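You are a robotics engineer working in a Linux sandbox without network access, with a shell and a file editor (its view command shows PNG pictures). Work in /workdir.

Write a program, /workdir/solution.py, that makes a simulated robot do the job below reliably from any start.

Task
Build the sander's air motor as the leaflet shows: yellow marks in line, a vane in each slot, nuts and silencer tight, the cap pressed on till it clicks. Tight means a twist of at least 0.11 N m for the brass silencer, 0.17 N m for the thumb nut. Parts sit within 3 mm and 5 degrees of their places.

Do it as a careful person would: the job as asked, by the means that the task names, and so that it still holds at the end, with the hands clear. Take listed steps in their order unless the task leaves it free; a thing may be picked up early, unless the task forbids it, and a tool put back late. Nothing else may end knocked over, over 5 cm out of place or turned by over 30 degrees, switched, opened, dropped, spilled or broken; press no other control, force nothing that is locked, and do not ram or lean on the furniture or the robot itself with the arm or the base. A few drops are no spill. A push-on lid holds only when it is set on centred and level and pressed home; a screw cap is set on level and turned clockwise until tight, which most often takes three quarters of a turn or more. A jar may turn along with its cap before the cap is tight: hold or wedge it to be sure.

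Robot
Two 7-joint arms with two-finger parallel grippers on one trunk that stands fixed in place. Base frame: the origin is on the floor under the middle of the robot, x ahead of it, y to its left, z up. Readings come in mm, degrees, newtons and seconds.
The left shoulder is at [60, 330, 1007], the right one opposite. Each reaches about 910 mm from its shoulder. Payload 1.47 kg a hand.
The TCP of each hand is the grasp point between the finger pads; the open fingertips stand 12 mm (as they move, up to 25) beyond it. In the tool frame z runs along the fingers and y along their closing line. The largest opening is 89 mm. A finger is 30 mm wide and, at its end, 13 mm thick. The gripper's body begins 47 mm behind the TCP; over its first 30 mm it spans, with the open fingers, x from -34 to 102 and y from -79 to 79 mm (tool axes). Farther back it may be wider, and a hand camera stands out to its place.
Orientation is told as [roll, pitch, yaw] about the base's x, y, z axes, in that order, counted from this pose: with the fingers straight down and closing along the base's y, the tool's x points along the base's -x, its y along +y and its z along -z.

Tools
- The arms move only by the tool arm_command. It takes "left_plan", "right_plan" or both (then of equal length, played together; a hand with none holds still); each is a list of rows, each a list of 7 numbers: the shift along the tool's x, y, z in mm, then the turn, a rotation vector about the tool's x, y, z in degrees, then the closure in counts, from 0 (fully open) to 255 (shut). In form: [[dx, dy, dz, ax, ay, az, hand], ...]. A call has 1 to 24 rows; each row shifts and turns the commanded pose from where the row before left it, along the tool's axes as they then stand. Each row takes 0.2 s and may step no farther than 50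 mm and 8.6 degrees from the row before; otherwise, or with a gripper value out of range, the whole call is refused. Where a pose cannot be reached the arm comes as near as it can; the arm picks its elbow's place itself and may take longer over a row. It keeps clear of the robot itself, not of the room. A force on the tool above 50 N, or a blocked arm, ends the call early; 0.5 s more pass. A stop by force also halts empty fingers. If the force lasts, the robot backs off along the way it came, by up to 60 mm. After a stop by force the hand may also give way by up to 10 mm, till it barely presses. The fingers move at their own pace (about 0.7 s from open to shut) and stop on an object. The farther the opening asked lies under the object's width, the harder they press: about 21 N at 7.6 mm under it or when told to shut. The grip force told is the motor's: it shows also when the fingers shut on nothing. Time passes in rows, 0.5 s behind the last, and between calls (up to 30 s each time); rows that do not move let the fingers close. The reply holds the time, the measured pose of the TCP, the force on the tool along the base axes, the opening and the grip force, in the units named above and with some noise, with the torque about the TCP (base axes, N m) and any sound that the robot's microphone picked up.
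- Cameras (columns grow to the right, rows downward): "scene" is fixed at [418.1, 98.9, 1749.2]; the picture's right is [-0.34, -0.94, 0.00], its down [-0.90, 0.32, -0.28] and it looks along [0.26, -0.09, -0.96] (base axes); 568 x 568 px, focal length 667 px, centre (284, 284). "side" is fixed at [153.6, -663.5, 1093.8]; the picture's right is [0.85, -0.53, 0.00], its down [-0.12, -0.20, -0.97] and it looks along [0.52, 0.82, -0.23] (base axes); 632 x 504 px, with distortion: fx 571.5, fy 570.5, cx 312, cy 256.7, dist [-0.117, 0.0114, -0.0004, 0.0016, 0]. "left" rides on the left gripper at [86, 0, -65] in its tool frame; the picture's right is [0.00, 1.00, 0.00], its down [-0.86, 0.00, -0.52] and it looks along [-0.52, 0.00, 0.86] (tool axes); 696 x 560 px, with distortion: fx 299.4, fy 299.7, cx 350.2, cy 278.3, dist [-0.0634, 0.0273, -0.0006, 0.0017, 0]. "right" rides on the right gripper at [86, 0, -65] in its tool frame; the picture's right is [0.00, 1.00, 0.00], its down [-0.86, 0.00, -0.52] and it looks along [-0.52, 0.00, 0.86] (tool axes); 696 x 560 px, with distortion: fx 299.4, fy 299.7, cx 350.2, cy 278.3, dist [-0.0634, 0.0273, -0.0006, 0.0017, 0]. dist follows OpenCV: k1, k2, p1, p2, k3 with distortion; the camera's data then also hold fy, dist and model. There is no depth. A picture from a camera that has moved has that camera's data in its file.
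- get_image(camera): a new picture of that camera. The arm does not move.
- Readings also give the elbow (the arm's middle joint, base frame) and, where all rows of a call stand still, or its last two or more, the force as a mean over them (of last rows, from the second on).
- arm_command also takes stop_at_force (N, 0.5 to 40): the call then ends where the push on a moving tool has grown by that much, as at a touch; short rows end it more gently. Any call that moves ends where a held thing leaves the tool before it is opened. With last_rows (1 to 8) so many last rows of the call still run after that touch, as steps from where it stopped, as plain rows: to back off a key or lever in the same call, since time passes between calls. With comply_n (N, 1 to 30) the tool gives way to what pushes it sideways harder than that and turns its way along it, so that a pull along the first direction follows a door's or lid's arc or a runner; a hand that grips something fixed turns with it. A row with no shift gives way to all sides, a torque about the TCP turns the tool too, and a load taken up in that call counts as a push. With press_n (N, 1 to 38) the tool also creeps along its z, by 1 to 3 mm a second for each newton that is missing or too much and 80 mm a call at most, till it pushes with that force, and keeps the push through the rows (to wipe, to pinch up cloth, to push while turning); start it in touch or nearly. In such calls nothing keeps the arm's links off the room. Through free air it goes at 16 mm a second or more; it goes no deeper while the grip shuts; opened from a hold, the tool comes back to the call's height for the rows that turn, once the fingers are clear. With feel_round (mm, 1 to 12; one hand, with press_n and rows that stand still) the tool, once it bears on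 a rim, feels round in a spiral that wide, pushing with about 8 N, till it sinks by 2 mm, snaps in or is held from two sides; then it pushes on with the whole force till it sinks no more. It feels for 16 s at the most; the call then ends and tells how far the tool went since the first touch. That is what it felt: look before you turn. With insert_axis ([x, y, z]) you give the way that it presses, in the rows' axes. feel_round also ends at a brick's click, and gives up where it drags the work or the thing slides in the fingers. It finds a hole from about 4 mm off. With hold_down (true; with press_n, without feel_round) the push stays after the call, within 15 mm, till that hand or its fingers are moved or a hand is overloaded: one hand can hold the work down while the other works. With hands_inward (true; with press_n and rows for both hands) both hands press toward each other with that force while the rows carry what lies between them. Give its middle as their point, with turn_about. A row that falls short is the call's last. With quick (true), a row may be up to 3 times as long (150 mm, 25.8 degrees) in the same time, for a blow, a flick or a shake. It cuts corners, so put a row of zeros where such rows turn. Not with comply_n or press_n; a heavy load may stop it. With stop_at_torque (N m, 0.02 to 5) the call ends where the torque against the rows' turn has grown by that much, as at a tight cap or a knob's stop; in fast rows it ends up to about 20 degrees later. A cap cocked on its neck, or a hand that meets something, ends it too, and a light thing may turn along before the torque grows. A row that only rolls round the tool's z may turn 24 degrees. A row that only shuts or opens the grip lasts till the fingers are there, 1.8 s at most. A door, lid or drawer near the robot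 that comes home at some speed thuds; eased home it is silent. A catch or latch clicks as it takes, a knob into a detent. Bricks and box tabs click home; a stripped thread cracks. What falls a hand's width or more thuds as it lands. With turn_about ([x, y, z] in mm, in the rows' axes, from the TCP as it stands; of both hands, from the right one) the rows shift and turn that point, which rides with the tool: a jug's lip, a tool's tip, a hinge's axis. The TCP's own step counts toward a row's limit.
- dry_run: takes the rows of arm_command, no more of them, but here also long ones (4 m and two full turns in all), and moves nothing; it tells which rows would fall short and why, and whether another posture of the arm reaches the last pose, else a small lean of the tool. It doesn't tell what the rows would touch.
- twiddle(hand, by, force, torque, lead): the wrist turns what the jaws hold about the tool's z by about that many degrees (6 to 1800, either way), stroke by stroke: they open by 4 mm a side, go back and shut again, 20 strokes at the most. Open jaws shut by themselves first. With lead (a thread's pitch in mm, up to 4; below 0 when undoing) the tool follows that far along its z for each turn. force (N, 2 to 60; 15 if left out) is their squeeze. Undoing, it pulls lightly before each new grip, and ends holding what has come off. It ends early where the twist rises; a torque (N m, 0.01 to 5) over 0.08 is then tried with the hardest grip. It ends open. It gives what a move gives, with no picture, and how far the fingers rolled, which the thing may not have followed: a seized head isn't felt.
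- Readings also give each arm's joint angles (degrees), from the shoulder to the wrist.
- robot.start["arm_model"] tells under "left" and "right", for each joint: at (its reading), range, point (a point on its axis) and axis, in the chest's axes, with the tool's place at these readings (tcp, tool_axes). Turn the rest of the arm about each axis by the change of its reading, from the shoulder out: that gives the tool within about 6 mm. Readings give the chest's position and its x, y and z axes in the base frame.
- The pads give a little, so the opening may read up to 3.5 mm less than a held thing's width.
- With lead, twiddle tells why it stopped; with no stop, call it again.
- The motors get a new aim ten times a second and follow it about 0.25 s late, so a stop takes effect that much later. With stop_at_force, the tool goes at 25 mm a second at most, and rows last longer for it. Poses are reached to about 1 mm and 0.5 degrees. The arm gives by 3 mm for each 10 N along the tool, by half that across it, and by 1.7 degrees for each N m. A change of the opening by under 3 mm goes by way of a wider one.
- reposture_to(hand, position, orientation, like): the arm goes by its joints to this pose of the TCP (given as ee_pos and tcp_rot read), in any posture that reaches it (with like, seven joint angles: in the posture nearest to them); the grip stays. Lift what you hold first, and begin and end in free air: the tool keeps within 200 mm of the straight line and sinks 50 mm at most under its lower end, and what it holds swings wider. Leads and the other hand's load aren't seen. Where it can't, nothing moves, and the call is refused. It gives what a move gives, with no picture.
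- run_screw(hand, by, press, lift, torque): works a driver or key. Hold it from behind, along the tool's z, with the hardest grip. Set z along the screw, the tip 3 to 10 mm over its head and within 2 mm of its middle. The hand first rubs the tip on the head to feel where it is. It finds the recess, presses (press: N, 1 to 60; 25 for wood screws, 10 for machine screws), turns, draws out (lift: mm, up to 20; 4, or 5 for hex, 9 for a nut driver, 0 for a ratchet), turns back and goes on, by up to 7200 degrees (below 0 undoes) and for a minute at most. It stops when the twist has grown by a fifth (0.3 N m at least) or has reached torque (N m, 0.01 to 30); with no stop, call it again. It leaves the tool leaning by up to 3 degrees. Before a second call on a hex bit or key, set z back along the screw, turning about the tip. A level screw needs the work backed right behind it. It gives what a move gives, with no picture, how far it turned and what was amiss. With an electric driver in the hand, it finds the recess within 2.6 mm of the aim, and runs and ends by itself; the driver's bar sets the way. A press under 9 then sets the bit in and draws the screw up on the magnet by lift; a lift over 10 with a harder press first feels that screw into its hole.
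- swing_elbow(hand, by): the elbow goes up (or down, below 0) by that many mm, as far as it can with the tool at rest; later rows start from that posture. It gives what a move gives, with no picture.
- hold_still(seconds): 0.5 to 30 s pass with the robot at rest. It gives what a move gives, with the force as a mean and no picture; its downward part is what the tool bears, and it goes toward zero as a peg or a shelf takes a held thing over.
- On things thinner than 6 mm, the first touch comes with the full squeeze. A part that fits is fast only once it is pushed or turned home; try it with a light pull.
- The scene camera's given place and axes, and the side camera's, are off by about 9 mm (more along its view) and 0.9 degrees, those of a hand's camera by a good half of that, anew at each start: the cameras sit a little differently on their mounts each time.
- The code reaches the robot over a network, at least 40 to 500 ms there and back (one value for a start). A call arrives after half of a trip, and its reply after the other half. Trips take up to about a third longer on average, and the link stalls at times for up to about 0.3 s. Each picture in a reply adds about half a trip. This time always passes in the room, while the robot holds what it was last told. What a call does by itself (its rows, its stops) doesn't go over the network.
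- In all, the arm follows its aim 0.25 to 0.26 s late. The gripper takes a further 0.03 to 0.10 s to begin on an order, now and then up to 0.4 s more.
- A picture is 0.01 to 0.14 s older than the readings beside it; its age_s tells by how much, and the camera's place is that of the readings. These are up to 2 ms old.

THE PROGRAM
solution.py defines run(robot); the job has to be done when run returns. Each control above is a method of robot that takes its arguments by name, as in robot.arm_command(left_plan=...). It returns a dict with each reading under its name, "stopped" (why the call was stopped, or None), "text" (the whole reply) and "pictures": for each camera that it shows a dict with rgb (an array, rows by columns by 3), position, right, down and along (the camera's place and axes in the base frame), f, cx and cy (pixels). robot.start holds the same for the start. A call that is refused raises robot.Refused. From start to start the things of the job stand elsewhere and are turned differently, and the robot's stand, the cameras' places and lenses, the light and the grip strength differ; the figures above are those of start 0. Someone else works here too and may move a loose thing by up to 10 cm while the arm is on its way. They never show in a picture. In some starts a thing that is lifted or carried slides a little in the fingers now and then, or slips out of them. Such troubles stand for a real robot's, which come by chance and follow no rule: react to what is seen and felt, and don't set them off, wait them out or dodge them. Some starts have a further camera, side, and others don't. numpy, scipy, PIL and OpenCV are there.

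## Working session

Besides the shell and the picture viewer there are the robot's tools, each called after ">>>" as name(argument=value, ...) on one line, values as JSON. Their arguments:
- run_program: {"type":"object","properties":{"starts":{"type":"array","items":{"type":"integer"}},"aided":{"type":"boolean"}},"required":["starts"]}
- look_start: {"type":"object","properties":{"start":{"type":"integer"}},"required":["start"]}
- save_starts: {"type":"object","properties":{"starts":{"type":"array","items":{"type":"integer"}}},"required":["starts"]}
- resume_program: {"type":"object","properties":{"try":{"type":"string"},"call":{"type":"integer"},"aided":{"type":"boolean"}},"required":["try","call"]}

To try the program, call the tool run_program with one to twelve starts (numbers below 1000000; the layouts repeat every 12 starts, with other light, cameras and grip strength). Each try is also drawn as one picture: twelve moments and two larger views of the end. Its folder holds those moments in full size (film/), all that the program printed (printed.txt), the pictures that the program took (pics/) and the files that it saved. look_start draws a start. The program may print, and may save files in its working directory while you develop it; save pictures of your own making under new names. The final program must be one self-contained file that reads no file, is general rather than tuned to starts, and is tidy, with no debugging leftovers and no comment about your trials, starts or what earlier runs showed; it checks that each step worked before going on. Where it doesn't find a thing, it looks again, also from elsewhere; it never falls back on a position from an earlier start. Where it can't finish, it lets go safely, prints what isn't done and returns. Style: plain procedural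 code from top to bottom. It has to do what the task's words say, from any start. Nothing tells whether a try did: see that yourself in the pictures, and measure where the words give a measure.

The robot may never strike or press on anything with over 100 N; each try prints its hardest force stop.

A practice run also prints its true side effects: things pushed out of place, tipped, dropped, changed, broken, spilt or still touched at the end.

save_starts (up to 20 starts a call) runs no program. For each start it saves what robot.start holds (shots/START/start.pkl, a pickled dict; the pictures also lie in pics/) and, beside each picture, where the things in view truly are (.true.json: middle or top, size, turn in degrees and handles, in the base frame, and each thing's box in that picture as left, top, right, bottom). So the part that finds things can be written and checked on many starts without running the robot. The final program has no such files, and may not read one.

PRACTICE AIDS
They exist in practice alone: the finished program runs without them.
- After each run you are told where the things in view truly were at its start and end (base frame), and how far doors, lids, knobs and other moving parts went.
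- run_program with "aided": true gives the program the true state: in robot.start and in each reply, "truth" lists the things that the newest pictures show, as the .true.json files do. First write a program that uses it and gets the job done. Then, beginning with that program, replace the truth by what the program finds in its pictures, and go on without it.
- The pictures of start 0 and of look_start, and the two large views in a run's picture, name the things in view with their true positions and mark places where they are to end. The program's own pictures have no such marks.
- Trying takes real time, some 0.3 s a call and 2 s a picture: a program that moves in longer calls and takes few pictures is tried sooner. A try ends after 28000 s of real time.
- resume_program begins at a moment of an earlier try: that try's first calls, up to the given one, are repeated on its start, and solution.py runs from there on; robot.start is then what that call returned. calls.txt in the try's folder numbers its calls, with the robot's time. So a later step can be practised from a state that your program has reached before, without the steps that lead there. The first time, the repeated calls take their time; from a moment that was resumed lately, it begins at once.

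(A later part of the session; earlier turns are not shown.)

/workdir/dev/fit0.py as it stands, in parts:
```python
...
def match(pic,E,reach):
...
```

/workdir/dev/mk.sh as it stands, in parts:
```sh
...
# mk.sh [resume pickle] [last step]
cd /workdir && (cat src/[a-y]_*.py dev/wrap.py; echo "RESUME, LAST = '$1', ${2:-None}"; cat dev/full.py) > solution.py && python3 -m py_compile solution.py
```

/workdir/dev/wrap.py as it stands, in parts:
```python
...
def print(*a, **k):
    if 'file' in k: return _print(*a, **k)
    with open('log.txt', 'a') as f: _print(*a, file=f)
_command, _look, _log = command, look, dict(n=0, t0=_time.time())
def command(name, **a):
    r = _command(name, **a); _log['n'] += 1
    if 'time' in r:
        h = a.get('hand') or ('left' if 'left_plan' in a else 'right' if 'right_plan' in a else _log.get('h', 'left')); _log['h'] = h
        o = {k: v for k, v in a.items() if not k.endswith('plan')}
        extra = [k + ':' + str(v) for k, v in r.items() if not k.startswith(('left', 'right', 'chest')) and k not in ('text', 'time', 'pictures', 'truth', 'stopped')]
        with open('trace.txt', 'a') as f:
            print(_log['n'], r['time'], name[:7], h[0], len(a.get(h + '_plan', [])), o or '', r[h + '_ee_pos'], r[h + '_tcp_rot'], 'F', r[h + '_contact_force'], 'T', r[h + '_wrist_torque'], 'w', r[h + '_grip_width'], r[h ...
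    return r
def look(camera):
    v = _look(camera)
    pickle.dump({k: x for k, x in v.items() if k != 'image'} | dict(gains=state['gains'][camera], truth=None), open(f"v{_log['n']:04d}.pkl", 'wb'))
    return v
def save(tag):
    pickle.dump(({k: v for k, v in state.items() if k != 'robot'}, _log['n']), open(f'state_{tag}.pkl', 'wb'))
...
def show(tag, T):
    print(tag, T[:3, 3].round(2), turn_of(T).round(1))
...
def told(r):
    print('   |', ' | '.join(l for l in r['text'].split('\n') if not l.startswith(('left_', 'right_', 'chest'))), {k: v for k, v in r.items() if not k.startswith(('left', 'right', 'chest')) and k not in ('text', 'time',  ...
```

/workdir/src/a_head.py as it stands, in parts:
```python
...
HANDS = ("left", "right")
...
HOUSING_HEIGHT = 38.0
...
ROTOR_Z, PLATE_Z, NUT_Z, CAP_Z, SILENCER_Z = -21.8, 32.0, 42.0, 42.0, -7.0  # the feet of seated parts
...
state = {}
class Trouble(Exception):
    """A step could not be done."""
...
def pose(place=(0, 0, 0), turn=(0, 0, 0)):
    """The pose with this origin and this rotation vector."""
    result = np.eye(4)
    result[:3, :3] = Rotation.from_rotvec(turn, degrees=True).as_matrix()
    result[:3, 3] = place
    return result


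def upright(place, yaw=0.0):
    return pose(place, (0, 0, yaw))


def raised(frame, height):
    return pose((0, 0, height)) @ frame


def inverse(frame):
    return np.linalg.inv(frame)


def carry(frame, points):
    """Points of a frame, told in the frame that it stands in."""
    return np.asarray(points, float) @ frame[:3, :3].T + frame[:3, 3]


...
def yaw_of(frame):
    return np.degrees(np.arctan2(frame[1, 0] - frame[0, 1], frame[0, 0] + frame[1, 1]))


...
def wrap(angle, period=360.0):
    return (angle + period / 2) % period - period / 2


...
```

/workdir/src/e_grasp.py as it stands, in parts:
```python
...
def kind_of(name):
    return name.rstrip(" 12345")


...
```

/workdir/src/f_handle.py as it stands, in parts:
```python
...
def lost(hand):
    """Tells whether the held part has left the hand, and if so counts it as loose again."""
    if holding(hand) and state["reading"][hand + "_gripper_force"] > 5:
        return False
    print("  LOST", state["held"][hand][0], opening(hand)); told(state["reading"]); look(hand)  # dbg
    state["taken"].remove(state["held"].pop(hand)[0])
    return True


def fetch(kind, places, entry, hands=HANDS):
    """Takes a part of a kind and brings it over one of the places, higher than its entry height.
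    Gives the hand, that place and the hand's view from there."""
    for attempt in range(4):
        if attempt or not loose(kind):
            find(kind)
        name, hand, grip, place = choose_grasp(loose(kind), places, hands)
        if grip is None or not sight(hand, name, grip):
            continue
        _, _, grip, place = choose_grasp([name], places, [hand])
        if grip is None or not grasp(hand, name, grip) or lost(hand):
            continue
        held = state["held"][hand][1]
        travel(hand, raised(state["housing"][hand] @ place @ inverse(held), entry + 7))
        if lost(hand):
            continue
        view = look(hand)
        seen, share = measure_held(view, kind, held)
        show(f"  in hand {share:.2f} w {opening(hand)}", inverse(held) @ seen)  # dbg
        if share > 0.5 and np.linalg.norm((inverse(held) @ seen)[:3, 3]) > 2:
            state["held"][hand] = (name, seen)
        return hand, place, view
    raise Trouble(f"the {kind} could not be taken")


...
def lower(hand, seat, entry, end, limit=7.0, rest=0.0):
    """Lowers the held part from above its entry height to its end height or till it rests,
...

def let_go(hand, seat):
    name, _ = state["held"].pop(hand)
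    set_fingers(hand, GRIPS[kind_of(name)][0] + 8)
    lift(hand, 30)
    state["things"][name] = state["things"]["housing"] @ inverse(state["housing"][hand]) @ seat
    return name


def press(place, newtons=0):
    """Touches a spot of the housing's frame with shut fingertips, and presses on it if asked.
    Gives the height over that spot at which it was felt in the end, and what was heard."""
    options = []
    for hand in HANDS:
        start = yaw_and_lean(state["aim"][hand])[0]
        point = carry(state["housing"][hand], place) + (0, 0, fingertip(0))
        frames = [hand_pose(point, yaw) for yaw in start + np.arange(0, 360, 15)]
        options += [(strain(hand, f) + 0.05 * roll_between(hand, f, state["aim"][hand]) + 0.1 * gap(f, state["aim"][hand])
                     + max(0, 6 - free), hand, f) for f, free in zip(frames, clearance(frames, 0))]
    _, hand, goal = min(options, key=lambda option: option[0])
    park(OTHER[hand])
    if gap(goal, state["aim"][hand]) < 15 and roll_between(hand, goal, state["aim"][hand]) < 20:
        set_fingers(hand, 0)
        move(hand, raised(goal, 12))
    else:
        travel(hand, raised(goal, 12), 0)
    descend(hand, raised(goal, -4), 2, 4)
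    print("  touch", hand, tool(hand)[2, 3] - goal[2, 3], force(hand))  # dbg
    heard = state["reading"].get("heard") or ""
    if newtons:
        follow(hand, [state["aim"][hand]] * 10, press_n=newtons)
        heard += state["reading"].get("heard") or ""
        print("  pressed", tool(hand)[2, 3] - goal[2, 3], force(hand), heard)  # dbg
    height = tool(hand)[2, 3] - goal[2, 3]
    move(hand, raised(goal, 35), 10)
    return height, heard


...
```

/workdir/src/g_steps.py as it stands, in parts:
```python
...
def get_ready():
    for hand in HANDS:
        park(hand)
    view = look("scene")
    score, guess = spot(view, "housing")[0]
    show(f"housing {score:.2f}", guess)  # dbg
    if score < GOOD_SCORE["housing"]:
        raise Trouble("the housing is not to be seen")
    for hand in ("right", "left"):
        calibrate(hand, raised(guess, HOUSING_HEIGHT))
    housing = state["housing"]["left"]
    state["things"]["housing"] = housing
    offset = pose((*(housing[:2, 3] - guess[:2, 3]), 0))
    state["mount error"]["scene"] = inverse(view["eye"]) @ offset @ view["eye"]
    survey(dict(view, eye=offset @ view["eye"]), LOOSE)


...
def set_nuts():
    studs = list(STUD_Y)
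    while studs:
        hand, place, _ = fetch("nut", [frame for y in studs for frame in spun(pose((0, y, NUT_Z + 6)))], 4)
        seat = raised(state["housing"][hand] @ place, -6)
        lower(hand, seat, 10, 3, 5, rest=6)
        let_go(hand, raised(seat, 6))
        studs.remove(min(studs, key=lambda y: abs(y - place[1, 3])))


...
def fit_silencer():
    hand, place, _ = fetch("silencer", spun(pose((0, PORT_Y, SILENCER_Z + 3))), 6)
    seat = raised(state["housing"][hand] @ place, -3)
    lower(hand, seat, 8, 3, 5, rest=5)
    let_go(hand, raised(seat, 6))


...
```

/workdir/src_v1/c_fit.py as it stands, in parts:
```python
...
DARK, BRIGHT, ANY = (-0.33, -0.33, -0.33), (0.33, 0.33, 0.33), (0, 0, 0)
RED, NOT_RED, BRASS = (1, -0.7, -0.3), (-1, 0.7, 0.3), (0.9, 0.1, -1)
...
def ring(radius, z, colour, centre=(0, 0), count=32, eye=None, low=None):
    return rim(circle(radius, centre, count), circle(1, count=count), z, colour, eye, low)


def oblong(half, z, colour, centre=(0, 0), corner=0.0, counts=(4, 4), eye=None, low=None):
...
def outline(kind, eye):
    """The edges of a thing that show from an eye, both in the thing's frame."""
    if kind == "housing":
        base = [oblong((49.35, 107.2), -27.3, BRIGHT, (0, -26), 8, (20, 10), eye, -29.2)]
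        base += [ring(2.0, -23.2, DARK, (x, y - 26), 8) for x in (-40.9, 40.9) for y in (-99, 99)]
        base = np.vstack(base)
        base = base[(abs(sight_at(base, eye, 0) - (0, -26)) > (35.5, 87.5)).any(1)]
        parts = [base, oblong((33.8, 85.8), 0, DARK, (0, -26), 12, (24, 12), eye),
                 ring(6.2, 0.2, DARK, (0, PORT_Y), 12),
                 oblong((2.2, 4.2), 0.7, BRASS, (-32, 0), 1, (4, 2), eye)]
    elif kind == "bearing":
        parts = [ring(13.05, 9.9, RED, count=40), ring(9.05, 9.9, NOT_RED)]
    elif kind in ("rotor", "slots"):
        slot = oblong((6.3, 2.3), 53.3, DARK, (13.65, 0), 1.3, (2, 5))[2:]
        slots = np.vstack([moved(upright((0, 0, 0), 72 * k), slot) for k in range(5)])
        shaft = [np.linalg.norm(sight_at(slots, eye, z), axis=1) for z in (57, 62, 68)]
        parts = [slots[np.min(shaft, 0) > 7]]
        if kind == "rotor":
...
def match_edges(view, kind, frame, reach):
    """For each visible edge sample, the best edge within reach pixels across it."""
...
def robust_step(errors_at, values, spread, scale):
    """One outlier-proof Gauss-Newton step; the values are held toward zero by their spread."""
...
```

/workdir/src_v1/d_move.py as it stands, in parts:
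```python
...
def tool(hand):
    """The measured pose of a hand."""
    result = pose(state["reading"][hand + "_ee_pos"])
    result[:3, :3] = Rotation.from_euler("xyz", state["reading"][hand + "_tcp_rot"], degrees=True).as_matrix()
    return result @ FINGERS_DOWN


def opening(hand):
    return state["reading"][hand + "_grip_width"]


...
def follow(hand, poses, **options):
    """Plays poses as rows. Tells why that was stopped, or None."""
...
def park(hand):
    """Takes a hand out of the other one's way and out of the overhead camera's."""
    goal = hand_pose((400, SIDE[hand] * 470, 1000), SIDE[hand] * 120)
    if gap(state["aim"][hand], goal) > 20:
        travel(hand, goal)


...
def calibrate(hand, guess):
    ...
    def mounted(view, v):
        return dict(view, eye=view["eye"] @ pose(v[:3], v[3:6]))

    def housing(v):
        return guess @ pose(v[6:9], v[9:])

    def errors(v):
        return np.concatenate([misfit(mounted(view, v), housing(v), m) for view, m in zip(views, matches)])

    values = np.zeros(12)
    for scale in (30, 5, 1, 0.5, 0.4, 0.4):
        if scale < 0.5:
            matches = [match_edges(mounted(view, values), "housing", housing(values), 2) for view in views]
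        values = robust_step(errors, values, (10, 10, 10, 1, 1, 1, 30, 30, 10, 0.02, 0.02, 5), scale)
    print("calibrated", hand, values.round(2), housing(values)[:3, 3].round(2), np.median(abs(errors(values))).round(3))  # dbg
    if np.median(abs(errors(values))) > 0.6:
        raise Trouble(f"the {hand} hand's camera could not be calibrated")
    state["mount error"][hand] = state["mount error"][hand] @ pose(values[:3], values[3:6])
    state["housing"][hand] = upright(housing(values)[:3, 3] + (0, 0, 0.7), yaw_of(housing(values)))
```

View /workdir/view/a.png

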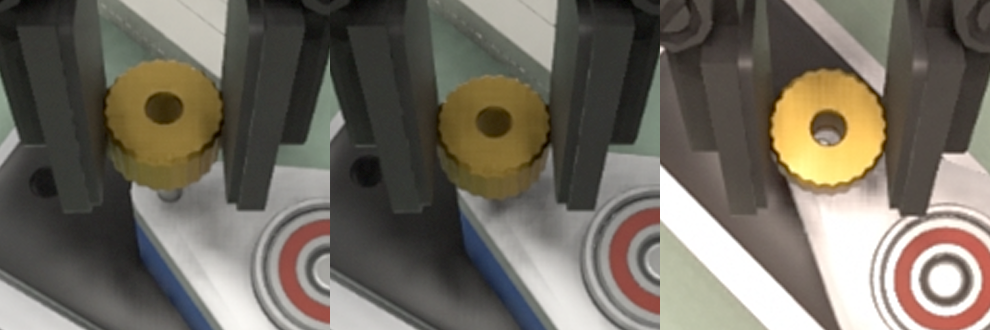

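```bash
cd /workdir
python3 - <<'E'
s=open('src/c_fit.py').read()
s=s.replace('''oblong((49.35, 107.2), -27.3, BRIGHT, (0, -26), 8, (20, 10), eye, -29.2)''','''oblong((49.35, 107.2), -28.0, BRIGHT, (0, -26), 8, (20, 10), eye, -29.9)''')
s=s.replace("ring(2.0, -23.2,","ring(2.0, -23.9,").replace("oblong((33.8, 85.8), 0, DARK","oblong((33.8, 85.8), -0.7, DARK").replace("ring(6.2, 0.2, DARK","ring(6.2, -0.5, DARK").replace("oblong((2.2, 4.2), 0.7, BRASS","oblong((2.2, 4.2), 0, BRASS")
open('src/c_fit.py','w').write(s)
s=open('src/d_move.py').read()
a=s.index("    values = np.zeros(12)\n")
s=s[:a]+'''    values = np.zeros(12)
    for scale in (30, 5, 1, 0.5):
        values = robust_step(errors, values, (10, 10, 10, 1, 1, 1, 30, 30, 10, 0.02, 0.02, 5), scale)
    state["things"]["housing"] = state["housing"][hand] = housing(values)
    guess = raised(housing(values), press((0, -69, 0), hands=[hand])[0])
    values[6:] = 0
    for scale in (2, 0.5, 0.4, 0.4):
        if scale < 0.5:
            matches = [match_edges(mounted(view, values), "housing", housing(values), 2) for view in views]
        values = robust_step(errors, values, (10, 10, 10, 1, 1, 1, 5, 5, 0.01, 0.01, 0.01, 5), scale)
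    print("calibrated", hand, values.round(2), housing(values)[:3, 3].round(2), np.median(abs(errors(values))).round(3))  # dbg
    if np.median(abs(errors(values))) > 0.6:
        raise Trouble(f"the {hand} hand's camera could not be calibrated")
    state["mount error"][hand] = state["mount error"][hand] @ pose(values[:3], values[3:6])
    state["housing"][hand] = upright(housing(values)[:3, 3], yaw_of(housing(values)))
'''
open('src/d_move.py','w').write(s)
s=open('src/f_handle.py').read()
s=s.replace("def press(place, newtons=0):","def press(place, newtons=0, hands=HANDS):").replace('''    options = []
    for hand in HANDS:''','''    options = []
    for hand in hands:''')
s=s.replace('''        if share > 0.5 and np.linalg.norm((inverse(held) @ seen)[:3, 3]) > 2:
            state["held"][hand] = (name, seen)
''','')
s=s.replace('''    name, _ = state["held"].pop(hand)
    set_fingers''','''    look(hand)  # dbg
    name, _ = state["held"].pop(hand)
    set_fingers''')
s=s.replace('''def let_go(''','''def feel_in(hand):
    """Feels round with the held part, which rests on something, till it sinks or is held from two sides."""
    down = [float(part) for part in -tool(hand)[2, :3]]
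    follow(hand, [state["aim"][hand]] * 3, press_n=8, feel_round=3, insert_axis=down)
    told(state["reading"])  # dbg


def let_go(''')
open('src/f_handle.py','w').write(s)
s=open('src/g_steps.py').read()
s=s.replace('''        lower(hand, seat, 10, 3, 5, rest=6)
''','''        lower(hand, seat, 12, 0, 4, rest=12)
        feel_in(hand)
        show("  felt", inverse(seat) @ tool(hand) @ state["held"][hand][1])  # dbg
''')
s=s.replace("pose((0, y, NUT_Z + 6)))], 4)","pose((0, y, NUT_Z + 6)))], 6)")
s=s.replace('''    lower(hand, seat, 8, 3, 5, rest=5)
''','''    lower(hand, seat, 10, 0, 4, rest=10)
    feel_in(hand)
    show("  felt", inverse(seat) @ tool(hand) @ state["held"][hand][1])  # dbg
''')
s=s.replace('''    housing = state["housing"]["left"]
    state["things"]["housing"] = housing
''','''    housing = state["things"]["housing"] = state["housing"]["left"]
    state["bench"] = np.mean([state["housing"][hand][2, 3] for hand in HANDS]) - HOUSING_HEIGHT
    park("left")
    view = look("scene")
''')
open('src/g_steps.py','w').write(s)
s=open('dev/wrap.py').read()
s=s.replace("    if 'time' in r:\n","    if r.get('truth') is not None: _log['truth'] = r['truth']\n    if 'time' in r:\n",1)
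s=s.replace("dict(gains=state['gains'][camera], truth=None)","dict(gains=state['gains'][camera], truth=_log.get('truth'), held=state['held'].get(camera), things=dict(state['things']), housing=dict(state['housing']))")
s=s.replace('''    return v
def save''','''    if camera in state['held'] and _log.get('truth'):
        name, held = state['held'][camera]; k = kind_of(name)
        mid = carry(v['tool'] @ held, (0, 0, dict(bearing=5, rotor=34, cylinder=16, vane=15.7, plate=7.5, nut=9, cap=7, silencer=21)[k]))
        near = [t for t in _log['truth'] if t['name'].endswith(k)]
        if near:
            t = min(near, key=lambda t: np.linalg.norm(t['centre'] - mid))
            print('  TRUE', _log['n'], name, (t['centre'] - mid).round(1), 'tool', ((t['centre'] - mid) @ v['tool'][:3, :3]).round(1), 'tilt', t['tilt'], 'w', opening(camera))
    return v
def save''')
open('dev/wrap.py','w').write(s)
E
dev/mk.sh
```

```text
(no output)
```

>>> run_program(starts=[5,6,7,9,10,11,14,17], aided=true)

```text
start 5: the program ran to its end; ended at 770 s after 320 calls; force stops 0; side effects: none; picture: runs/022_start5/film.png
truly, at the start (base frame, mm): ball bearing middle [529.0, 196.0, 745.0], turned -103.0 degrees; ball bearing middle [627.0, 330.0, 745.0], turned -53.0 degrees; slotted rotor middle [845.0, 211.0, 784.0], turned -129.0 degrees; motor cylinder middle [680.0, 226.0, 756.0], turned -107.0 degrees; rotor vane middle [535.0, -179.0, 764.0], turned 19.0 degrees; rotor vane middle [548.0, -215.0, 764.0], turned 19.0 degrees; rotor vane middle [560.0, -251.0, 764.0], turned 19.0 degrees; rotor vane middle [572.0, -287.0, 764.0], turned 19.0 degrees; rotor vane middle [584.0, -323.0, 764.0], turned 19.0 degrees; end plate middle [581.0, -64.0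, 748.0], turned -57.0 degrees; thumb nut middle [814.0, -70.0, 749.0], turned -85.0 degrees; thumb nut middle [804.0, -198.0, 749.0], turned -56.0 degrees; dust cap middle [740.0, -322.0, 747.0], turned -86.0 degrees; brass silencer middle [808.0, 164.0, 786.0], turned -129.0 degrees; vane block middle [560.0, -251.0, 750.0], turned -71.0 degrees
truly, at the end (base frame, mm): ball bearing middle [680.0, 60.0, 820.0], turned -108.0 degrees; ball bearing middle [680.0, 60.0, 773.0], turned -90.0 degrees; slotted rotor middle [680.0, 60.0, 790.0], turned -129.0 degrees; motor cylinder middle [680.0, 60.0, 794.0], turned -90.0 degrees; rotor vane middle [670.0, 48.0, 794.0], turned 54.0 degrees; rotor vane middle [689.0, 46.0, 794.0], turned 127.0 degrees; rotor vane middle [695.0, 64.0, 794.0], turned -161.0 degrees; rotor vane middle [680.0, 75.0, 794.0], turned -90.0 degrees; rotor vane middle [667.0, 65.0, 794.0], turned -21.0 degrees; end plate middle [680.0, 60.0, 818.0], turned -90.0 degrees; thumb nut middle [680.0, 105.0, 829.0], turned -84.0 degrees; thumb nut middle [680.0, 15.0, 829.0], turned -67.0 degrees; dust cap middle [680.0, 60.0, 829.0], turned -71.0 degrees; brass silencer middle [680.0, -34.0, 792.0], turned 21.0 degrees; vane block middle [559.0, -250.0, 750.0], turned -71.0 degrees
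ALL DONE

start 6: the program ran to its end; ended at 729 s after 317 calls; force stops 0; side effects: none; picture: runs/022_start6/film.png
truly, at the start (base frame, mm): ball bearing middle [529.0, 166.0, 745.0], turned -87.0 degrees; ball bearing middle [535.0, 289.0, 745.0], turned -53.0 degrees; slotted rotor middle [797.0, 161.0, 784.0], turned -73.0 degrees; motor cylinder middle [696.0, 217.0, 756.0], turned -106.0 degrees; rotor vane middle [574.0, -12.0, 764.0], turned -14.0 degrees; rotor vane middle [565.0, -49.0, 764.0], turned -14.0 degrees; rotor vane middle [556.0, -86.0, 764.0], turned -14.0 degrees; rotor vane middle [547.0, -123.0, 764.0], turned -14.0 degrees; rotor vane middle [537.0, -160.0, 764.0], turned -14.0 degrees; end plate middle [665.0, -147.0, 748.0], turned -94.0 degrees; thumb nut middle [791.0, -136.0, 749.0], turned -63.0 degrees; thumb nut middle [885.0, -112.0, 749.0], turned -92.0 degrees; dust cap middle [719.0, -280.0, 747.0], turned -73.0 degrees; brass silencer middle [814.0, 104.0, 786.0], turned -73.0 degrees; vane block middle [556.0, -86.0, 750.0], turned -104.0 degrees
truly, at the end (base frame, mm): ball bearing middle [680.0, 60.0, 820.0], turned -90.0 degrees; ball bearing middle [680.0, 60.0, 773.0], turned -68.0 degrees; slotted rotor middle [680.0, 60.0, 790.0], turned -59.0 degrees; motor cylinder middle [680.0, 60.0, 794.0], turned -90.0 degrees; rotor vane middle [695.0, 64.0, 794.0], turned -164.0 degrees; rotor vane middle [681.0, 75.0, 794.0], turned -92.0 degrees; rotor vane middle [667.0, 66.0, 794.0], turned -26.0 degrees; rotor vane middle [689.0, 46.0, 794.0], turned 125.0 degrees; rotor vane middle [670.0, 48.0, 794.0], turned 52.0 degrees; end plate middle [680.0, 60.0, 818.0], turned -90.0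 degrees; thumb nut middle [680.0, 15.0, 829.0], turned -72.0 degrees; thumb nut middle [680.0, 105.0, 829.0], turned -85.0 degrees; dust cap middle [680.0, 60.0, 827.0], turned -58.0 degrees; brass silencer middle [680.0, -34.0, 792.0], turned 145.0 degrees
ALL DONE

start 7: the program ran to its end; ended at 627 s after 290 calls; force stops 0; side effects: none; picture: runs/022_start7/film.png
truly, at the start (base frame, mm): ball bearing middle [708.0, 193.0, 745.0], turned -81.0 degrees; ball bearing middle [599.0, 299.0, 745.0], turned -96.0 degrees; slotted rotor middle [847.0, 149.0, 784.0], turned -97.0 degrees; motor cylinder middle [758.0, 304.0, 756.0], turned -118.0 degrees; rotor vane middle [602.0, -84.0, 764.0], turned 1.0 degrees; rotor vane middle [603.0, -122.0, 764.0], turned 1.0 degrees; rotor vane middle [604.0, -160.0, 764.0], turned 1.0 degrees; rotor vane middle [605.0, -198.0, 764.0], turned 1.0 degrees; rotor vane middle [605.0, -236.0, 764.0], turned 1.0 degrees; end plate middle [713.0, -130.0, 748.0], turned -74.0 degrees; thumb nut middle [846.0, -133.0, 749.0], turned -80.0 degrees; thumb nut middle [895.0, -128.0, 749.0], turned -85.0 degrees; dust cap middle [718.0, -245.0, 747.0], turned -97.0 degrees; brass silencer middle [840.0, 89.0, 786.0], turned -97.0 degrees; vane block middle [604.0, -160.0, 750.0], turned -89.0 degrees
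truly, at the end (base frame, mm): ball bearing middle [680.0, 60.0, 820.0], turned -95.0 degrees; ball bearing middle [680.0, 60.0, 773.0], turned -113.0 degrees; slotted rotor middle [680.0, 61.0, 790.0], turned -59.0 degrees; motor cylinder middle [680.0, 60.0, 794.0], turned -90.0 degrees; rotor vane middle [689.0, 46.0, 794.0], turned 126.0 degrees; rotor vane middle [670.0, 49.0, 794.0], turned 53.0 degrees; rotor vane middle [681.0, 76.0, 794.0], turned -91.0 degrees; rotor vane middle [696.0, 64.0, 794.0], turned -163.0 degrees; rotor vane middle [668.0, 66.0, 794.0], turned -21.0 degrees; end plate middle [680.0, 60.0, 818.0], turned -90.0 degrees; thumb nut middle [680.0, 15.0, 829.0], turned -93.0 degrees; thumb nut middle [680.0, 105.0, 829.0], turned -85.0 degrees; dust cap middle [680.0, 60.0, 829.0], turned -97.0 degrees; brass silencer middle [839.0, 89.0, 786.0], turned -97.0 degrees; rotor block middle [843.0, 123.0, 756.0], turned -97.0 degrees; vane block middle [603.0, -160.0, 750.0], turned -89.0 degrees
FAILED cap Trouble('the cap did not click')

start 9: the program ran to its end; ended at 162 s after 84 calls; force stops 0; side effects: motor rotor is still touched; picture: runs/022_start9/film.png
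truly, at the start (base frame, mm): ball bearing middle [573.0, 177.0, 745.0], turned -91.0 degrees; ball bearing middle [619.0, 304.0, 745.0], turned -119.0 degrees; slotted rotor middle [871.0, 172.0, 784.0], turned -114.0 degrees; motor cylinder middle [739.0, 236.0, 756.0], turned -83.0 degrees; rotor vane middle [563.0, -117.0, 764.0], turned -4.0 degrees; rotor vane middle [560.0, -155.0, 764.0], turned -4.0 degrees; rotor vane middle [557.0, -193.0, 764.0], turned -4.0 degrees; rotor vane middle [554.0, -231.0, 764.0], turned -4.0 degrees; rotor vane middle [551.0, -269.0, 764.0], turned -4.0 degrees; end plate middle [722.0, -195.0, 748.0], turned -93.0 degrees; thumb nut middle [766.0, -5.0, 749.0], turned -94.0 degrees; thumb nut middle [770.0, -100.0, 749.0], turned -65.0 degrees; dust cap middle [745.0, -318.0, 747.0], turned -59.0 degrees; brass silencer middle [846.0, 117.0, 786.0], turned -114.0 degrees; vane block middle [557.0, -193.0, 750.0], turned -94.0 degrees
truly, at the end (base frame, mm): ball bearing middle [573.0, 177.0, 745.0], turned -91.0 degrees; ball bearing middle [680.0, 59.0, 773.0], turned -135.0 degrees; slotted rotor middle [680.0, 59.0, 790.0], turned -158.0 degrees; motor cylinder middle [739.0, 236.0, 756.0], turned -83.0 degrees; rotor vane middle [563.0, -117.0, 764.0], turned -4.0 degrees; rotor vane middle [560.0, -155.0, 764.0], turned -4.0 degrees; rotor vane middle [557.0, -193.0, 764.0], turned -4.0 degrees; rotor vane middle [554.0, -231.0, 764.0], turned -4.0 degrees; rotor vane middle [551.0, -269.0, 764.0], turned -4.0 degrees; end plate middle [722.0, -195.0, 748.0], turned -93.0 degrees; thumb nut middle [766.0, -5.0, 749.0], turned -94.0 degrees; thumb nut middle [770.0, -100.0, 749.0], turned -65.0 degrees; dust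 cap middle [745.0, -318.0, 747.0], turned -59.0 degrees; brass silencer middle [846.0, 118.0, 786.0], turned -114.0 degrees; rotor block middle [860.0, 148.0, 756.0], turned -114.0 degrees; vane block middle [557.0, -193.0, 750.0], turned -94.0 degrees
FAILED rotor Trouble('the rotor does not go in')

start 10: the program ran to its end; ended at 742 s after 334 calls; force stops 0; side effects: none; picture: runs/022_start10/film.png
truly, at the start (base frame, mm): ball bearing middle [609.0, 208.0, 745.0], turned -99.0 degrees; ball bearing middle [578.0, 327.0, 745.0], turned -100.0 degrees; slotted rotor middle [779.0, 264.0, 784.0], turned -95.0 degrees; motor cylinder middle [651.0, 315.0, 756.0], turned -83.0 degrees; rotor vane middle [576.0, -114.0, 764.0], turned -14.0 degrees; rotor vane middle [566.0, -151.0, 764.0], turned -14.0 degrees; rotor vane middle [557.0, -188.0, 764.0], turned -14.0 degrees; rotor vane middle [547.0, -225.0, 764.0], turned -14.0 degrees; rotor vane middle [538.0, -262.0, 764.0], turned -14.0 degrees; end plate middle [679.0, -150.0, 748.0], turned -99.0 degrees; thumb nut middle [816.0, -76.0, 749.0], turned -121.0 degrees; thumb nut middle [761.0, -184.0, 749.0], turned -88.0 degrees; dust cap middle [725.0, -329.0, 747.0], turned -83.0 degrees; brass silencer middle [773.0, 204.0, 786.0], turned -95.0 degrees; vane block middle [557.0, -188.0, 750.0], turned -104.0 degrees
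truly, at the end (base frame, mm): ball bearing middle [680.0, 60.0, 773.0], turned -113.0 degrees; ball bearing middle [680.0, 60.0, 820.0], turned -130.0 degrees; slotted rotor middle [680.0, 60.0, 790.0], turned -60.0 degrees; motor cylinder middle [680.0, 60.0, 794.0], turned -90.0 degrees; rotor vane middle [670.0, 48.0, 794.0], turned 51.0 degrees; rotor vane middle [689.0, 46.0, 794.0], turned 124.0 degrees; rotor vane middle [696.0, 63.0, 794.0], turned -165.0 degrees; rotor vane middle [682.0, 76.0, 794.0], turned -93.0 degrees; rotor vane middle [668.0, 66.0, 794.0], turned -24.0 degrees; end plate middle [680.0, 60.0, 818.0], turned -90.0 degrees; thumb nut middle [680.0, 105.0, 829.0], turned -120.0 degrees; thumb nut middle [680.0, 15.0, 829.0], turned -99.0 degrees; dust cap middle [680.0, 60.0, 827.0], turned -66.0 degrees; brass silencer middle [680.0, -34.0, 792.0], turned 43.0 degrees; vane block middle [556.0, -188.0, 750.0], turned -104.0 degrees
ALL DONE

start 11: the program ran to its end; ended at 604 s after 252 calls; force stops 0; side effects: none; picture: runs/022_start11/film.png
truly, at the start (base frame, mm): ball bearing middle [585.0, 155.0, 745.0], turned -72.0 degrees; ball bearing middle [609.0, 322.0, 745.0], turned -74.0 degrees; slotted rotor middle [828.0, 207.0, 784.0], turned -124.0 degrees; motor cylinder middle [670.0, 205.0, 756.0], turned -68.0 degrees; rotor vane middle [582.0, -132.0, 764.0], turned 8.0 degrees; rotor vane middle [587.0, -169.0, 764.0], turned 8.0 degrees; rotor vane middle [593.0, -207.0, 764.0], turned 8.0 degrees; rotor vane middle [598.0, -245.0, 764.0], turned 8.0 degrees; rotor vane middle [604.0, -282.0, 764.0], turned 8.0 degrees; end plate middle [687.0, -155.0, 748.0], turned -95.0 degrees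; thumb nut middle [791.0, -114.0, 749.0], turned -122.0 degrees; thumb nut middle [779.0, -239.0, 749.0], turned -54.0 degrees; dust cap middle [708.0, -289.0, 747.0], turned -113.0 degrees; brass silencer middle [794.0, 157.0, 786.0], turned -124.0 degrees; vane block middle [593.0, -207.0, 750.0], turned -82.0 degrees
truly, at the end (base frame, mm): ball bearing middle [680.0, 60.0, 773.0], turned -67.0 degrees; ball bearing middle [680.0, 60.0, 820.0], turned -106.0 degrees; slotted rotor middle [680.0, 60.0, 790.0], turned -60.0 degrees; motor cylinder middle [680.0, 60.0, 794.0], turned -90.0 degrees; rotor vane middle [696.0, 64.0, 794.0], turned -165.0 degrees; rotor vane middle [670.0, 48.0, 794.0], turned 51.0 degrees; rotor vane middle [682.0, 76.0, 794.0], turned -93.0 degrees; rotor vane middle [689.0, 46.0, 794.0], turned 124.0 degrees; rotor vane middle [668.0, 66.0, 794.0], turned -24.0 degrees; end plate middle [680.0, 60.0, 818.0], turned -90.0 degrees; thumb nut middle [680.0, 15.0, 835.0], turned -107.0 degrees; thumb nut middle [680.0, 104.0, 829.0], turned -116.0 degrees; dust cap middle [708.0, -289.0, 747.0], turned -113.0 degrees; brass silencer middle [794.0, 157.0, 786.0], turned -124.0 degrees; rotor block middle [812.0, 186.0, 756.0], turned -124.0 degrees; vane block middle [593.0, -207.0, 750.0], turned -82.0 degrees
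FAILED tightening nut 1 Trouble('a nut is not tight')

start 14: the program ran to its end; ended at 141 s after 64 calls; force stops 0; side effects: none; picture: runs/022_start14/film.png
truly, at the start (base frame, mm): ball bearing middle [536.0, 222.0, 745.0], turned -104.0 degrees; ball bearing middle [625.0, 284.0, 745.0], turned -77.0 degrees; slotted rotor middle [782.0, 190.0, 784.0], turned -84.0 degrees; motor cylinder middle [738.0, 313.0, 756.0], turned -123.0 degrees; rotor vane middle [594.0, -159.0, 764.0], turned 1.0 degrees; rotor vane middle [595.0, -197.0, 764.0], turned 1.0 degrees; rotor vane middle [596.0, -235.0, 764.0], turned 1.0 degrees; rotor vane middle [597.0, -273.0, 764.0], turned 1.0 degrees; rotor vane middle [597.0, -311.0, 764.0], turned 1.0 degrees; end plate middle [700.0, -142.0, 748.0], turned -84.0 degrees; thumb nut middle [803.0, -11.0, 749.0], turned -67.0 degrees; thumb nut middle [746.0, -236.0, 749.0], turned -69.0 degrees; dust cap middle [702.0, -315.0, 747.0], turned -82.0 degrees; brass silencer middle [788.0, 130.0, 786.0], turned -84.0 degrees; vane block middle [596.0, -235.0, 750.0], turned -89.0 degrees
truly, at the end (base frame, mm): ball bearing middle [680.0, 60.0, 773.0], turned -111.0 degrees; ball bearing middle [656.0, 284.0, 745.0], turned -79.0 degrees; slotted rotor middle [782.0, 190.0, 784.0], turned -84.0 degrees; motor cylinder middle [738.0, 313.0, 756.0], turned -123.0 degrees; rotor vane middle [594.0, -159.0, 764.0], turned 1.0 degrees; rotor vane middle [595.0, -197.0, 764.0], turned 1.0 degrees; rotor vane middle [596.0, -235.0, 764.0], turned 1.0 degrees; rotor vane middle [597.0, -273.0, 764.0], turned 1.0 degrees; rotor vane middle [597.0, -311.0, 764.0], turned 1.0 degrees; end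 plate middle [700.0, -142.0, 748.0], turned -84.0 degrees; thumb nut middle [803.0, -11.0, 749.0], turned -67.0 degrees; thumb nut middle [746.0, -236.0, 749.0], turned -69.0 degrees; dust cap middle [702.0, -315.0, 747.0], turned -82.0 degrees; brass silencer middle [788.0, 130.0, 786.0], turned -84.0 degrees; rotor block middle [785.0, 164.0, 756.0], turned -84.0 degrees; vane block middle [596.0, -235.0, 750.0], turned -89.0 degrees
FAILED lower bearing Trouble('the bearing does not go home')

start 17: the program ran to its end; ended at 170 s after 72 calls; force stops 0; side effects: motor rotor on the floor; picture: runs/022_start17/film.png
truly, at the start (base frame, mm): ball bearing middle [529.0, 196.0, 745.0], turned -103.0 degrees; ball bearing middle [627.0, 330.0, 745.0], turned -53.0 degrees; slotted rotor middle [845.0, 211.0, 784.0], turned -129.0 degrees; motor cylinder middle [680.0, 226.0, 756.0], turned -107.0 degrees; rotor vane middle [535.0, -179.0, 764.0], turned 19.0 degrees; rotor vane middle [548.0, -215.0, 764.0], turned 19.0 degrees; rotor vane middle [560.0, -251.0, 764.0], turned 19.0 degrees; rotor vane middle [572.0, -287.0, 764.0], turned 19.0 degrees; rotor vane middle [584.0, -323.0, 764.0], turned 19.0 degrees; end plate middle [581.0, -64.0, 748.0], turned -57.0 degrees; thumb nut middle [814.0, -70.0, 749.0], turned -85.0 degrees; thumb nut middle [804.0, -198.0, 749.0], turned -56.0 degrees; dust cap middle [740.0, -322.0, 747.0], turned -86.0 degrees; brass silencer middle [808.0, 164.0, 786.0], turned -129.0 degrees; vane block middle [560.0, -251.0, 750.0], turned -71.0 degrees
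truly, at the end (base frame, mm): ball bearing middle [680.0, 59.0, 773.0], turned -114.0 degrees; ball bearing middle [627.0, 330.0, 745.0], turned -53.0 degrees; slotted rotor middle [258.0, 688.0, 20.0], turned 169.0 degrees; motor cylinder middle [680.0, 226.0, 756.0], turned -107.0 degrees; rotor vane middle [535.0, -179.0, 764.0], turned 19.0 degrees; rotor vane middle [548.0, -215.0, 764.0], turned 19.0 degrees; rotor vane middle [560.0, -251.0, 764.0], turned 19.0 degrees; rotor vane middle [572.0, -287.0, 764.0], turned 19.0 degrees; rotor vane middle [584.0, -323.0, 764.0], turned 19.0 degrees; end plate middle [581.0, -64.0, 748.0], turned -57.0 degrees; thumb nut middle [814.0, -70.0, 749.0], turned -85.0 degrees; thumb nut middle [804.0, -198.0, 749.0], turned -56.0 degrees; dust cap middle [740.0, -322.0, 747.0], turned -86.0 degrees; brass silencer middle [808.0, 164.0, 786.0], turned -129.0 degrees; rotor block middle [829.0, 191.0, 756.0], turned -129.0 degrees; leaflet middle [1034.0, 103.0, 873.0], turned -87.0 degrees
FAILED rotor Trouble('the rotor could not be taken')
```

```bash
cd /workdir
cat > dev/tr.py <<'E'
import sys,re,glob
for d in sys.argv[1:]:
    out=[]
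    for l in open(d+'/log.txt'):
        m=re.match(r'\s+TRUE (\d+) (.*?) \[(.*?)\] tool \[(.*?)\] tilt (\S+) w (\S+)',l)
        if m:
            v=[float(x) for x in m[3].split()]
            if max(map(abs,v))>1.9 or float(m[5])>1: out.append(f"{m[1]} {m[2]} {v} t{m[5]} w{m[6]}")
        if 'LOST' in l or 'not held' in l or 'touched on' in l: out.append(l.strip())
    print(d,'; '.join(out))
E
python3 dev/tr.py runs/022_start*
```

```text
runs/022_start10 
runs/022_start11 LOST nut 1 24.3; 197 nut 1 [2.8, -65.6, -24.6] t162 w24.3; 223 nut 2 [-0.5, -0.3, -1.1] t178 w23.7; 227 nut 2 [0.1, -0.7, -1.4] t179 w23.7
runs/022_start14 LOST bearing 1 0.0; 40 bearing 1 [1.1, 111.8, -127.2] t0 w0.0; 51 bearing 2 [0.6, 0.1, -3.4] t0 w31.4; 54 bearing 2 [0.5, -0.0, -3.4] t0 w31.4
runs/022_start17 LOST rotor 11.9; 57 rotor [2.0, -0.7, -30.1] t0 w11.9
runs/022_start5 202 nut 2 [-0.8, -0.9, 2.9] t0 w24.3; 283 silencer [-0.6, 2.6, 0.8] t0 w21.7
runs/022_start6 104 vane 4 [-2.3, -1.5, 0.4] t0 w3.6; 108 vane 4 [-2.8, 1.7, 0.6] t1 w3.6; 123 vane 1 [-2.1, 1.6, -0.2] t0 w3.6; 167 plate [-0.3, 1.2, -0.1] t2 w58.9; 212 nut 2 [-2.6, -1.2, -0.4] t2 w24.4; 216 nut 2 [-2.3, -0.9, -0.8] t0 w23.9
runs/022_start7 199 nut 1 [-2.3, 0.2, 0.2] t0 w24.9; 203 nut 1 [-2.4, -0.4, 0.8] t0 w24.4
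runs/022_start9 58 rotor [-0.6, 0.3, -5.0] t1 w39.3; 81 rotor [-0.4, 0.2, -5.6] t0 w39.3; 82 rotor [-0.6, 0.2, -5.6] t0 w39.3
```

```bash
cd /workdir && f(){ sed -n "/== $2 /,/== $3 /p" runs/022_start$1/log.txt | grep -v "^  File\|^    \|^Trace\|^$\|survey\|plan" | sed 's/  */ /g' | cut -c1-${4:-150}; }; echo 11; f 11 11 13 230; echo 14;  f 14 1 2 130; echo 17;  f 17 2 3 200; echo 9; f 9 2 3 100 | head -8; grep -B3 -A1 "left the tool" runs/022_start1[147]/trace.txt | cut -c10-170
```

```text
11
== 11 nuts
 nut 1 seen 0.81 off 4.6 [ 779.08 -238.37 739.85] [ 0. -0. 0.]
 LOST nut 1 24.3
 | time: 353.8 | right joints allow a turn about the tool's z of: [230.0, -140.0] {'stopped': None}
 TRUE 197 nut 1 [ 2.8 -65.6 -24.6] tool [-48.1 48.3 16.6] tilt 162 w 24.3
 nut 1 seen 0.85 off 4.0 [ 792.21 -113.39 739.85] [ 0. -0. 0.]
 TRUE 207 nut 1 [-1.3 -1.3 -0.6] tool [-1.8 0.4 0.1] tilt 0 w 24.5
 in hand 0.97 w 24.5 [-0.91 -0.06 -0.67] [ 0.3 -1.2 -0.2]
 lower (0, 0) True F [1.1 1. 0.1] [0.19 0.04 6.25] [-0. -0.3 -0.2]
 | time: 378.1 | right joints allow a turn about the tool's z of: [200.0, -200.0] | the right tool went since the first touch: [-0.4, -0.2, -0.2] | stopped in row 3 (right hand): it sank and bears again, or is held from two sides;
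 felt [0.4 0.06 6.04] [ 0.2 -1.4 -0.7]
 TRUE 211 nut 1 [-1.5 -0.6 -0.2] tool [-1.6 -0.2 -0.2] tilt 0 w 23.7
 nut 2 seen 0.52 off 7.0 [ 783.16 -314.12 739.85] [ 0. -0. 0.]
 TRUE 223 nut 2 [-0.5 -0.3 -1.1] tool [-0.9 -0.3 0.8] tilt 178 w 23.7
 in hand 0.45 w 23.7 [ 1.66 1.7 -0.26] [ 0.9 -1. -0.8]
 lower (0, 0) False F [0.4 0.3 0.2] [-0.23 0.53 1.85] [-0.1 0.1 -0. ]
 | time: 411.4 | right joints allow a turn about the tool's z of: [230.0, -160.0] | the right tool went since the first touch: [-1.5, -1.3, -0.4] | stopped in row 3 (right hand): it sank and bears again, or is held from two sides;
 felt [-1.35 -0.11 1.47] [-0.1 -1.3 -0.2]
 TRUE 227 nut 2 [ 0.1 -0.7 -1.4] tool [-1. 0.4 1.1] tilt 179 w 23.7
SAVED 12 call 229 sim 414.1 real 577
== 12 tightening nut 1
 stroke stopped in row 5 (left hand): the held thing left the tool; the commanded pose is now the measured one
 | time: 505.5 | fingers rolled: 720.0 | strokes: 5 {'stopped': None, 'fingers rolled': 720.0, 'strokes': 5}
 | time: 552.9 | fingers rolled: 720.0 | strokes: 6 {'stopped': None, 'fingers rolled': 720.0, 'strokes': 6}
 | time: 600.8 | fingers rolled: 720.0 | strokes: 6 {'stopped': None, 'fingers rolled': 720.0, 'strokes': 6}
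<run_path>.Trouble: a nut is not tight
 | time: 603.1 | left joints allow a turn about the tool's z of: [160.0, -220.0] {'stopped': None}
14
== 1 lower bearing
 bearing 1 seen 1.00 off 6.4 [625.84 284.75 742.7 ] [ 0. 0. -0.]
 LOST bearing 1 0.0
 | time: 97.6 | left joints allow a turn about the tool's z of: [120.0, -270.0] | heard: thud | stopped in row 10 (left hand): the
 TRUE 40 bearing 1 [ 1.1 111.8 -127.2] tool [-111.8 13.7 126.5] tilt 0 w 0.0
 bearing 2 seen 1.00 off 6.2 [536.08 222.49 742.7 ] [ 0. 0. -0.]
 TRUE 51 bearing 2 [ 0.6 0.1 -3.4] tool [-0.3 -0.6 3.4] tilt 0 w 31.4
 in hand 1.00 w 31.4 [1.05 0.26 1.16] [ 1. 0.2 -0.1]
 lower (0, 0) False F [0.4 0.6 0.8] [ 1.11 -0.52 6.41] [ 0.1 -0.1 0. ]
 TRUE 54 bearing 2 [ 0.5 -0. -3.4] tool [-0.1 -0.5 3.4] tilt 0 w 31.4
 touch left 3.30117143551945 [-0.6 -0.7 -0.1]
 pressed -5.798828564480459 [-6. 3.4 14.8] 
<run_path>.Trouble: the bearing does not go home
 | time: 139.8 | left joints allow a turn about the tool's z of: [110.0, -270.0] {'stopped': None}
17
== 2 rotor
 rotor seen 0.73 off 3.1 [844.39 210.96 750. ] [ 0. -0. -56.4]
 LOST rotor 11.9
 | time: 130.2 | left joints allow a turn about the tool's z of: [210.0, -170.0] {'stopped': None}
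 TRUE 57 rotor [ 2. -0.7 -30.1] tool [-10.7 0.9 28.2] tilt 0 w 11.9
 rotor seen 0.13 off 12.2 [832.13 218.6 750. ] [ 0. -0. -15.9]
 rotor seen 0.09 off 12.3 [832.05 218.8 750. ] [ -0. 0. -14.9]
 rotor seen 0.08 off 10.6 [834.48 219.36 750. ] [ -0. 0. -15.4]
<run_path>.Trouble: the rotor could not be taken
 | time: 167.3 | left joints allow a turn about the tool's z of: [210.0, -170.0] {'stopped': None}
9
== 2 rotor
 rotor seen 0.82 off 3.9 [871.26 172.07 749.95] [ 0. -0. -42.5]
 TRUE 58 rotor [-0.6 0.3 -5. ] tool [-3.2 0.5 3.8] tilt 1 w 39.3
 in hand 0.75 w 39.3 [ 2.38 -1.48 -2.79] [-1.7 -1.7 4.3]
 lower (0, 0) True F [-0.9 -0.1 -2.1] [ 0.12 -0.15 5.34] [-0.1 0.1 0.2]
 lower (0, 0) True F [ 0.7 0.4 -1.3] [-0.31 -0.71 5.06] [ 0. -0.1 0.2]
 lower (0, 0.7) True F [ 0.4 0.3 -2.2] [ 0.31 -0.14 5.29] [ 0. -0.3 0.2]
 lower (0, -0.7) True F [-0.3 0.3 -2.6] [-0. -0.4 5.23] [-0.1 0.2 0.1]
start11/trace.txt-194 351.4 arm_com r 6 {'stop_at_force': 6} [778.6, -238.1, 772.9] [-0.3, 10.1, -135.0] F [0.6, -0.1, -0.4] T [0.01, -0.01, 0.0] w 38.5 0.1 J7 -
start11/trace.txt-195 352.5 arm_com r 1  [779.1, -237.7, 773.9] [-0.3, 9.7, -134.9] F [-0.1, 0.1, 0.0] T [0.02, 0.0, 0.01] w 24.3 27.5 J7 -50.3 
start11/trace.txt-196 353.8 arm_com r 3  [779.5, -238.9, 802.4] [0.1, 10.0, -134.9] F [-0.9, -0.7, 0.0] T [-0.02, 0.01, 0.01] w 24.3 0.1 J7 -49.8 
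start11/trace.txt:198 355.0 arm_com r 17  [779.4, -238.8, 800.7] [0.0, 9.9, -135.0] F [-0.5, 0.0, -0.6] T [0.06, -0.03, -0.01] w 0.0 21.0 J7 -49.7 stopped in row
start11/trace.txt-200 360.6 arm_com r 13  [788.6, -113.9, 816.7] [-0.1, 15.0, -164.9] F [-0.1, -0.3, 0.8] T [-0.02, 0.02, -0.03] w 54.1 0.0 J7 -8.1 

start11/trace.txt-236 447.3 arm_com l 24 {'stop_at_torque': 0.1} [679.3, 103.1, 857.7] [-0.1, 0.1, -65.0] F [-0.1, -0.5, -0.5] T [0.02, 0.02, -0.01] w 32.9 0.0 J
start11/trace.txt-237 453.4 arm_com l 24 {'stop_at_torque': 0.1} [679.7, 104.6, 855.4] [0.0, 0.2, -65.2] F [-0.8, 0.7, -0.4] T [-0.03, 0.03, 0.0] w 33.3 0.0 J7 1
start11/trace.txt-238 459.3 arm_com l 24 {'stop_at_torque': 0.1} [679.3, 104.8, 855.1] [0.0, 0.3, -65.2] F [0.9, 0.4, 0.8] T [-0.02, -0.02, -0.04] w 33.3 0.0 J7 
start11/trace.txt:239 461.1 arm_com l 24 {'stop_at_torque': 0.1} [680.5, 104.2, 856.8] [-0.1, 0.1, -120.6] F [-0.4, 0.7, 3.1] T [0.02, -0.19, 0.05] w 20.0 0.0 J7
start11/trace.txt-240 462.2 arm_com l 1  [680.4, 104.1, 857.0] [-0.1, 0.2, -120.6] F [1.1, -0.2, 0.8] T [-0.02, 0.0, 0.02] w 15.2 28.3 J7 90.5 

start14/trace.txt-36 92.3 arm_com l 6 {'stop_at_force': 6} [626.7, 285.0, 771.5] [0.0, -0.1, 89.9] F [0.5, 0.6, -0.1] T [0.0, 0.01, 0.02] w 46.7 0.1 J7 -70.7 
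start14/trace.txt-37 93.5 arm_com l 1  [626.5, 285.6, 771.4] [0.0, -0.1, 89.9] F [0.2, -0.2, 0.3] T [-0.02, -0.04, 0.01] w 31.7 27.6 J7 -70.7 
start14/trace.txt-38 95.0 arm_com l 3  [626.1, 286.2, 801.8] [0.0, -0.1, 89.9] F [0.2, 0.4, -1.2] T [-0.02, 0.01, -0.03] w 31.7 28.1 J7 -72.1 
start14/trace.txt:39 97.6 arm_com l 15  [654.1, 169.0, 893.5] [0.2, 0.8, 82.1] F [-0.5, -2.5, -1.0] T [0.22, -0.04, 0.01] w 0.0 21.1 J7 -71.6 stopped in row 10 (
start14/trace.txt-41 101.3 arm_com l 13  [396.8, 470.9, 1004.4] [-0.4, -0.4, 120.4] F [0.6, 0.5, 0.2] T [0.02, 0.01, -0.01] w 0.0 22.1 J7 -87.5 
```

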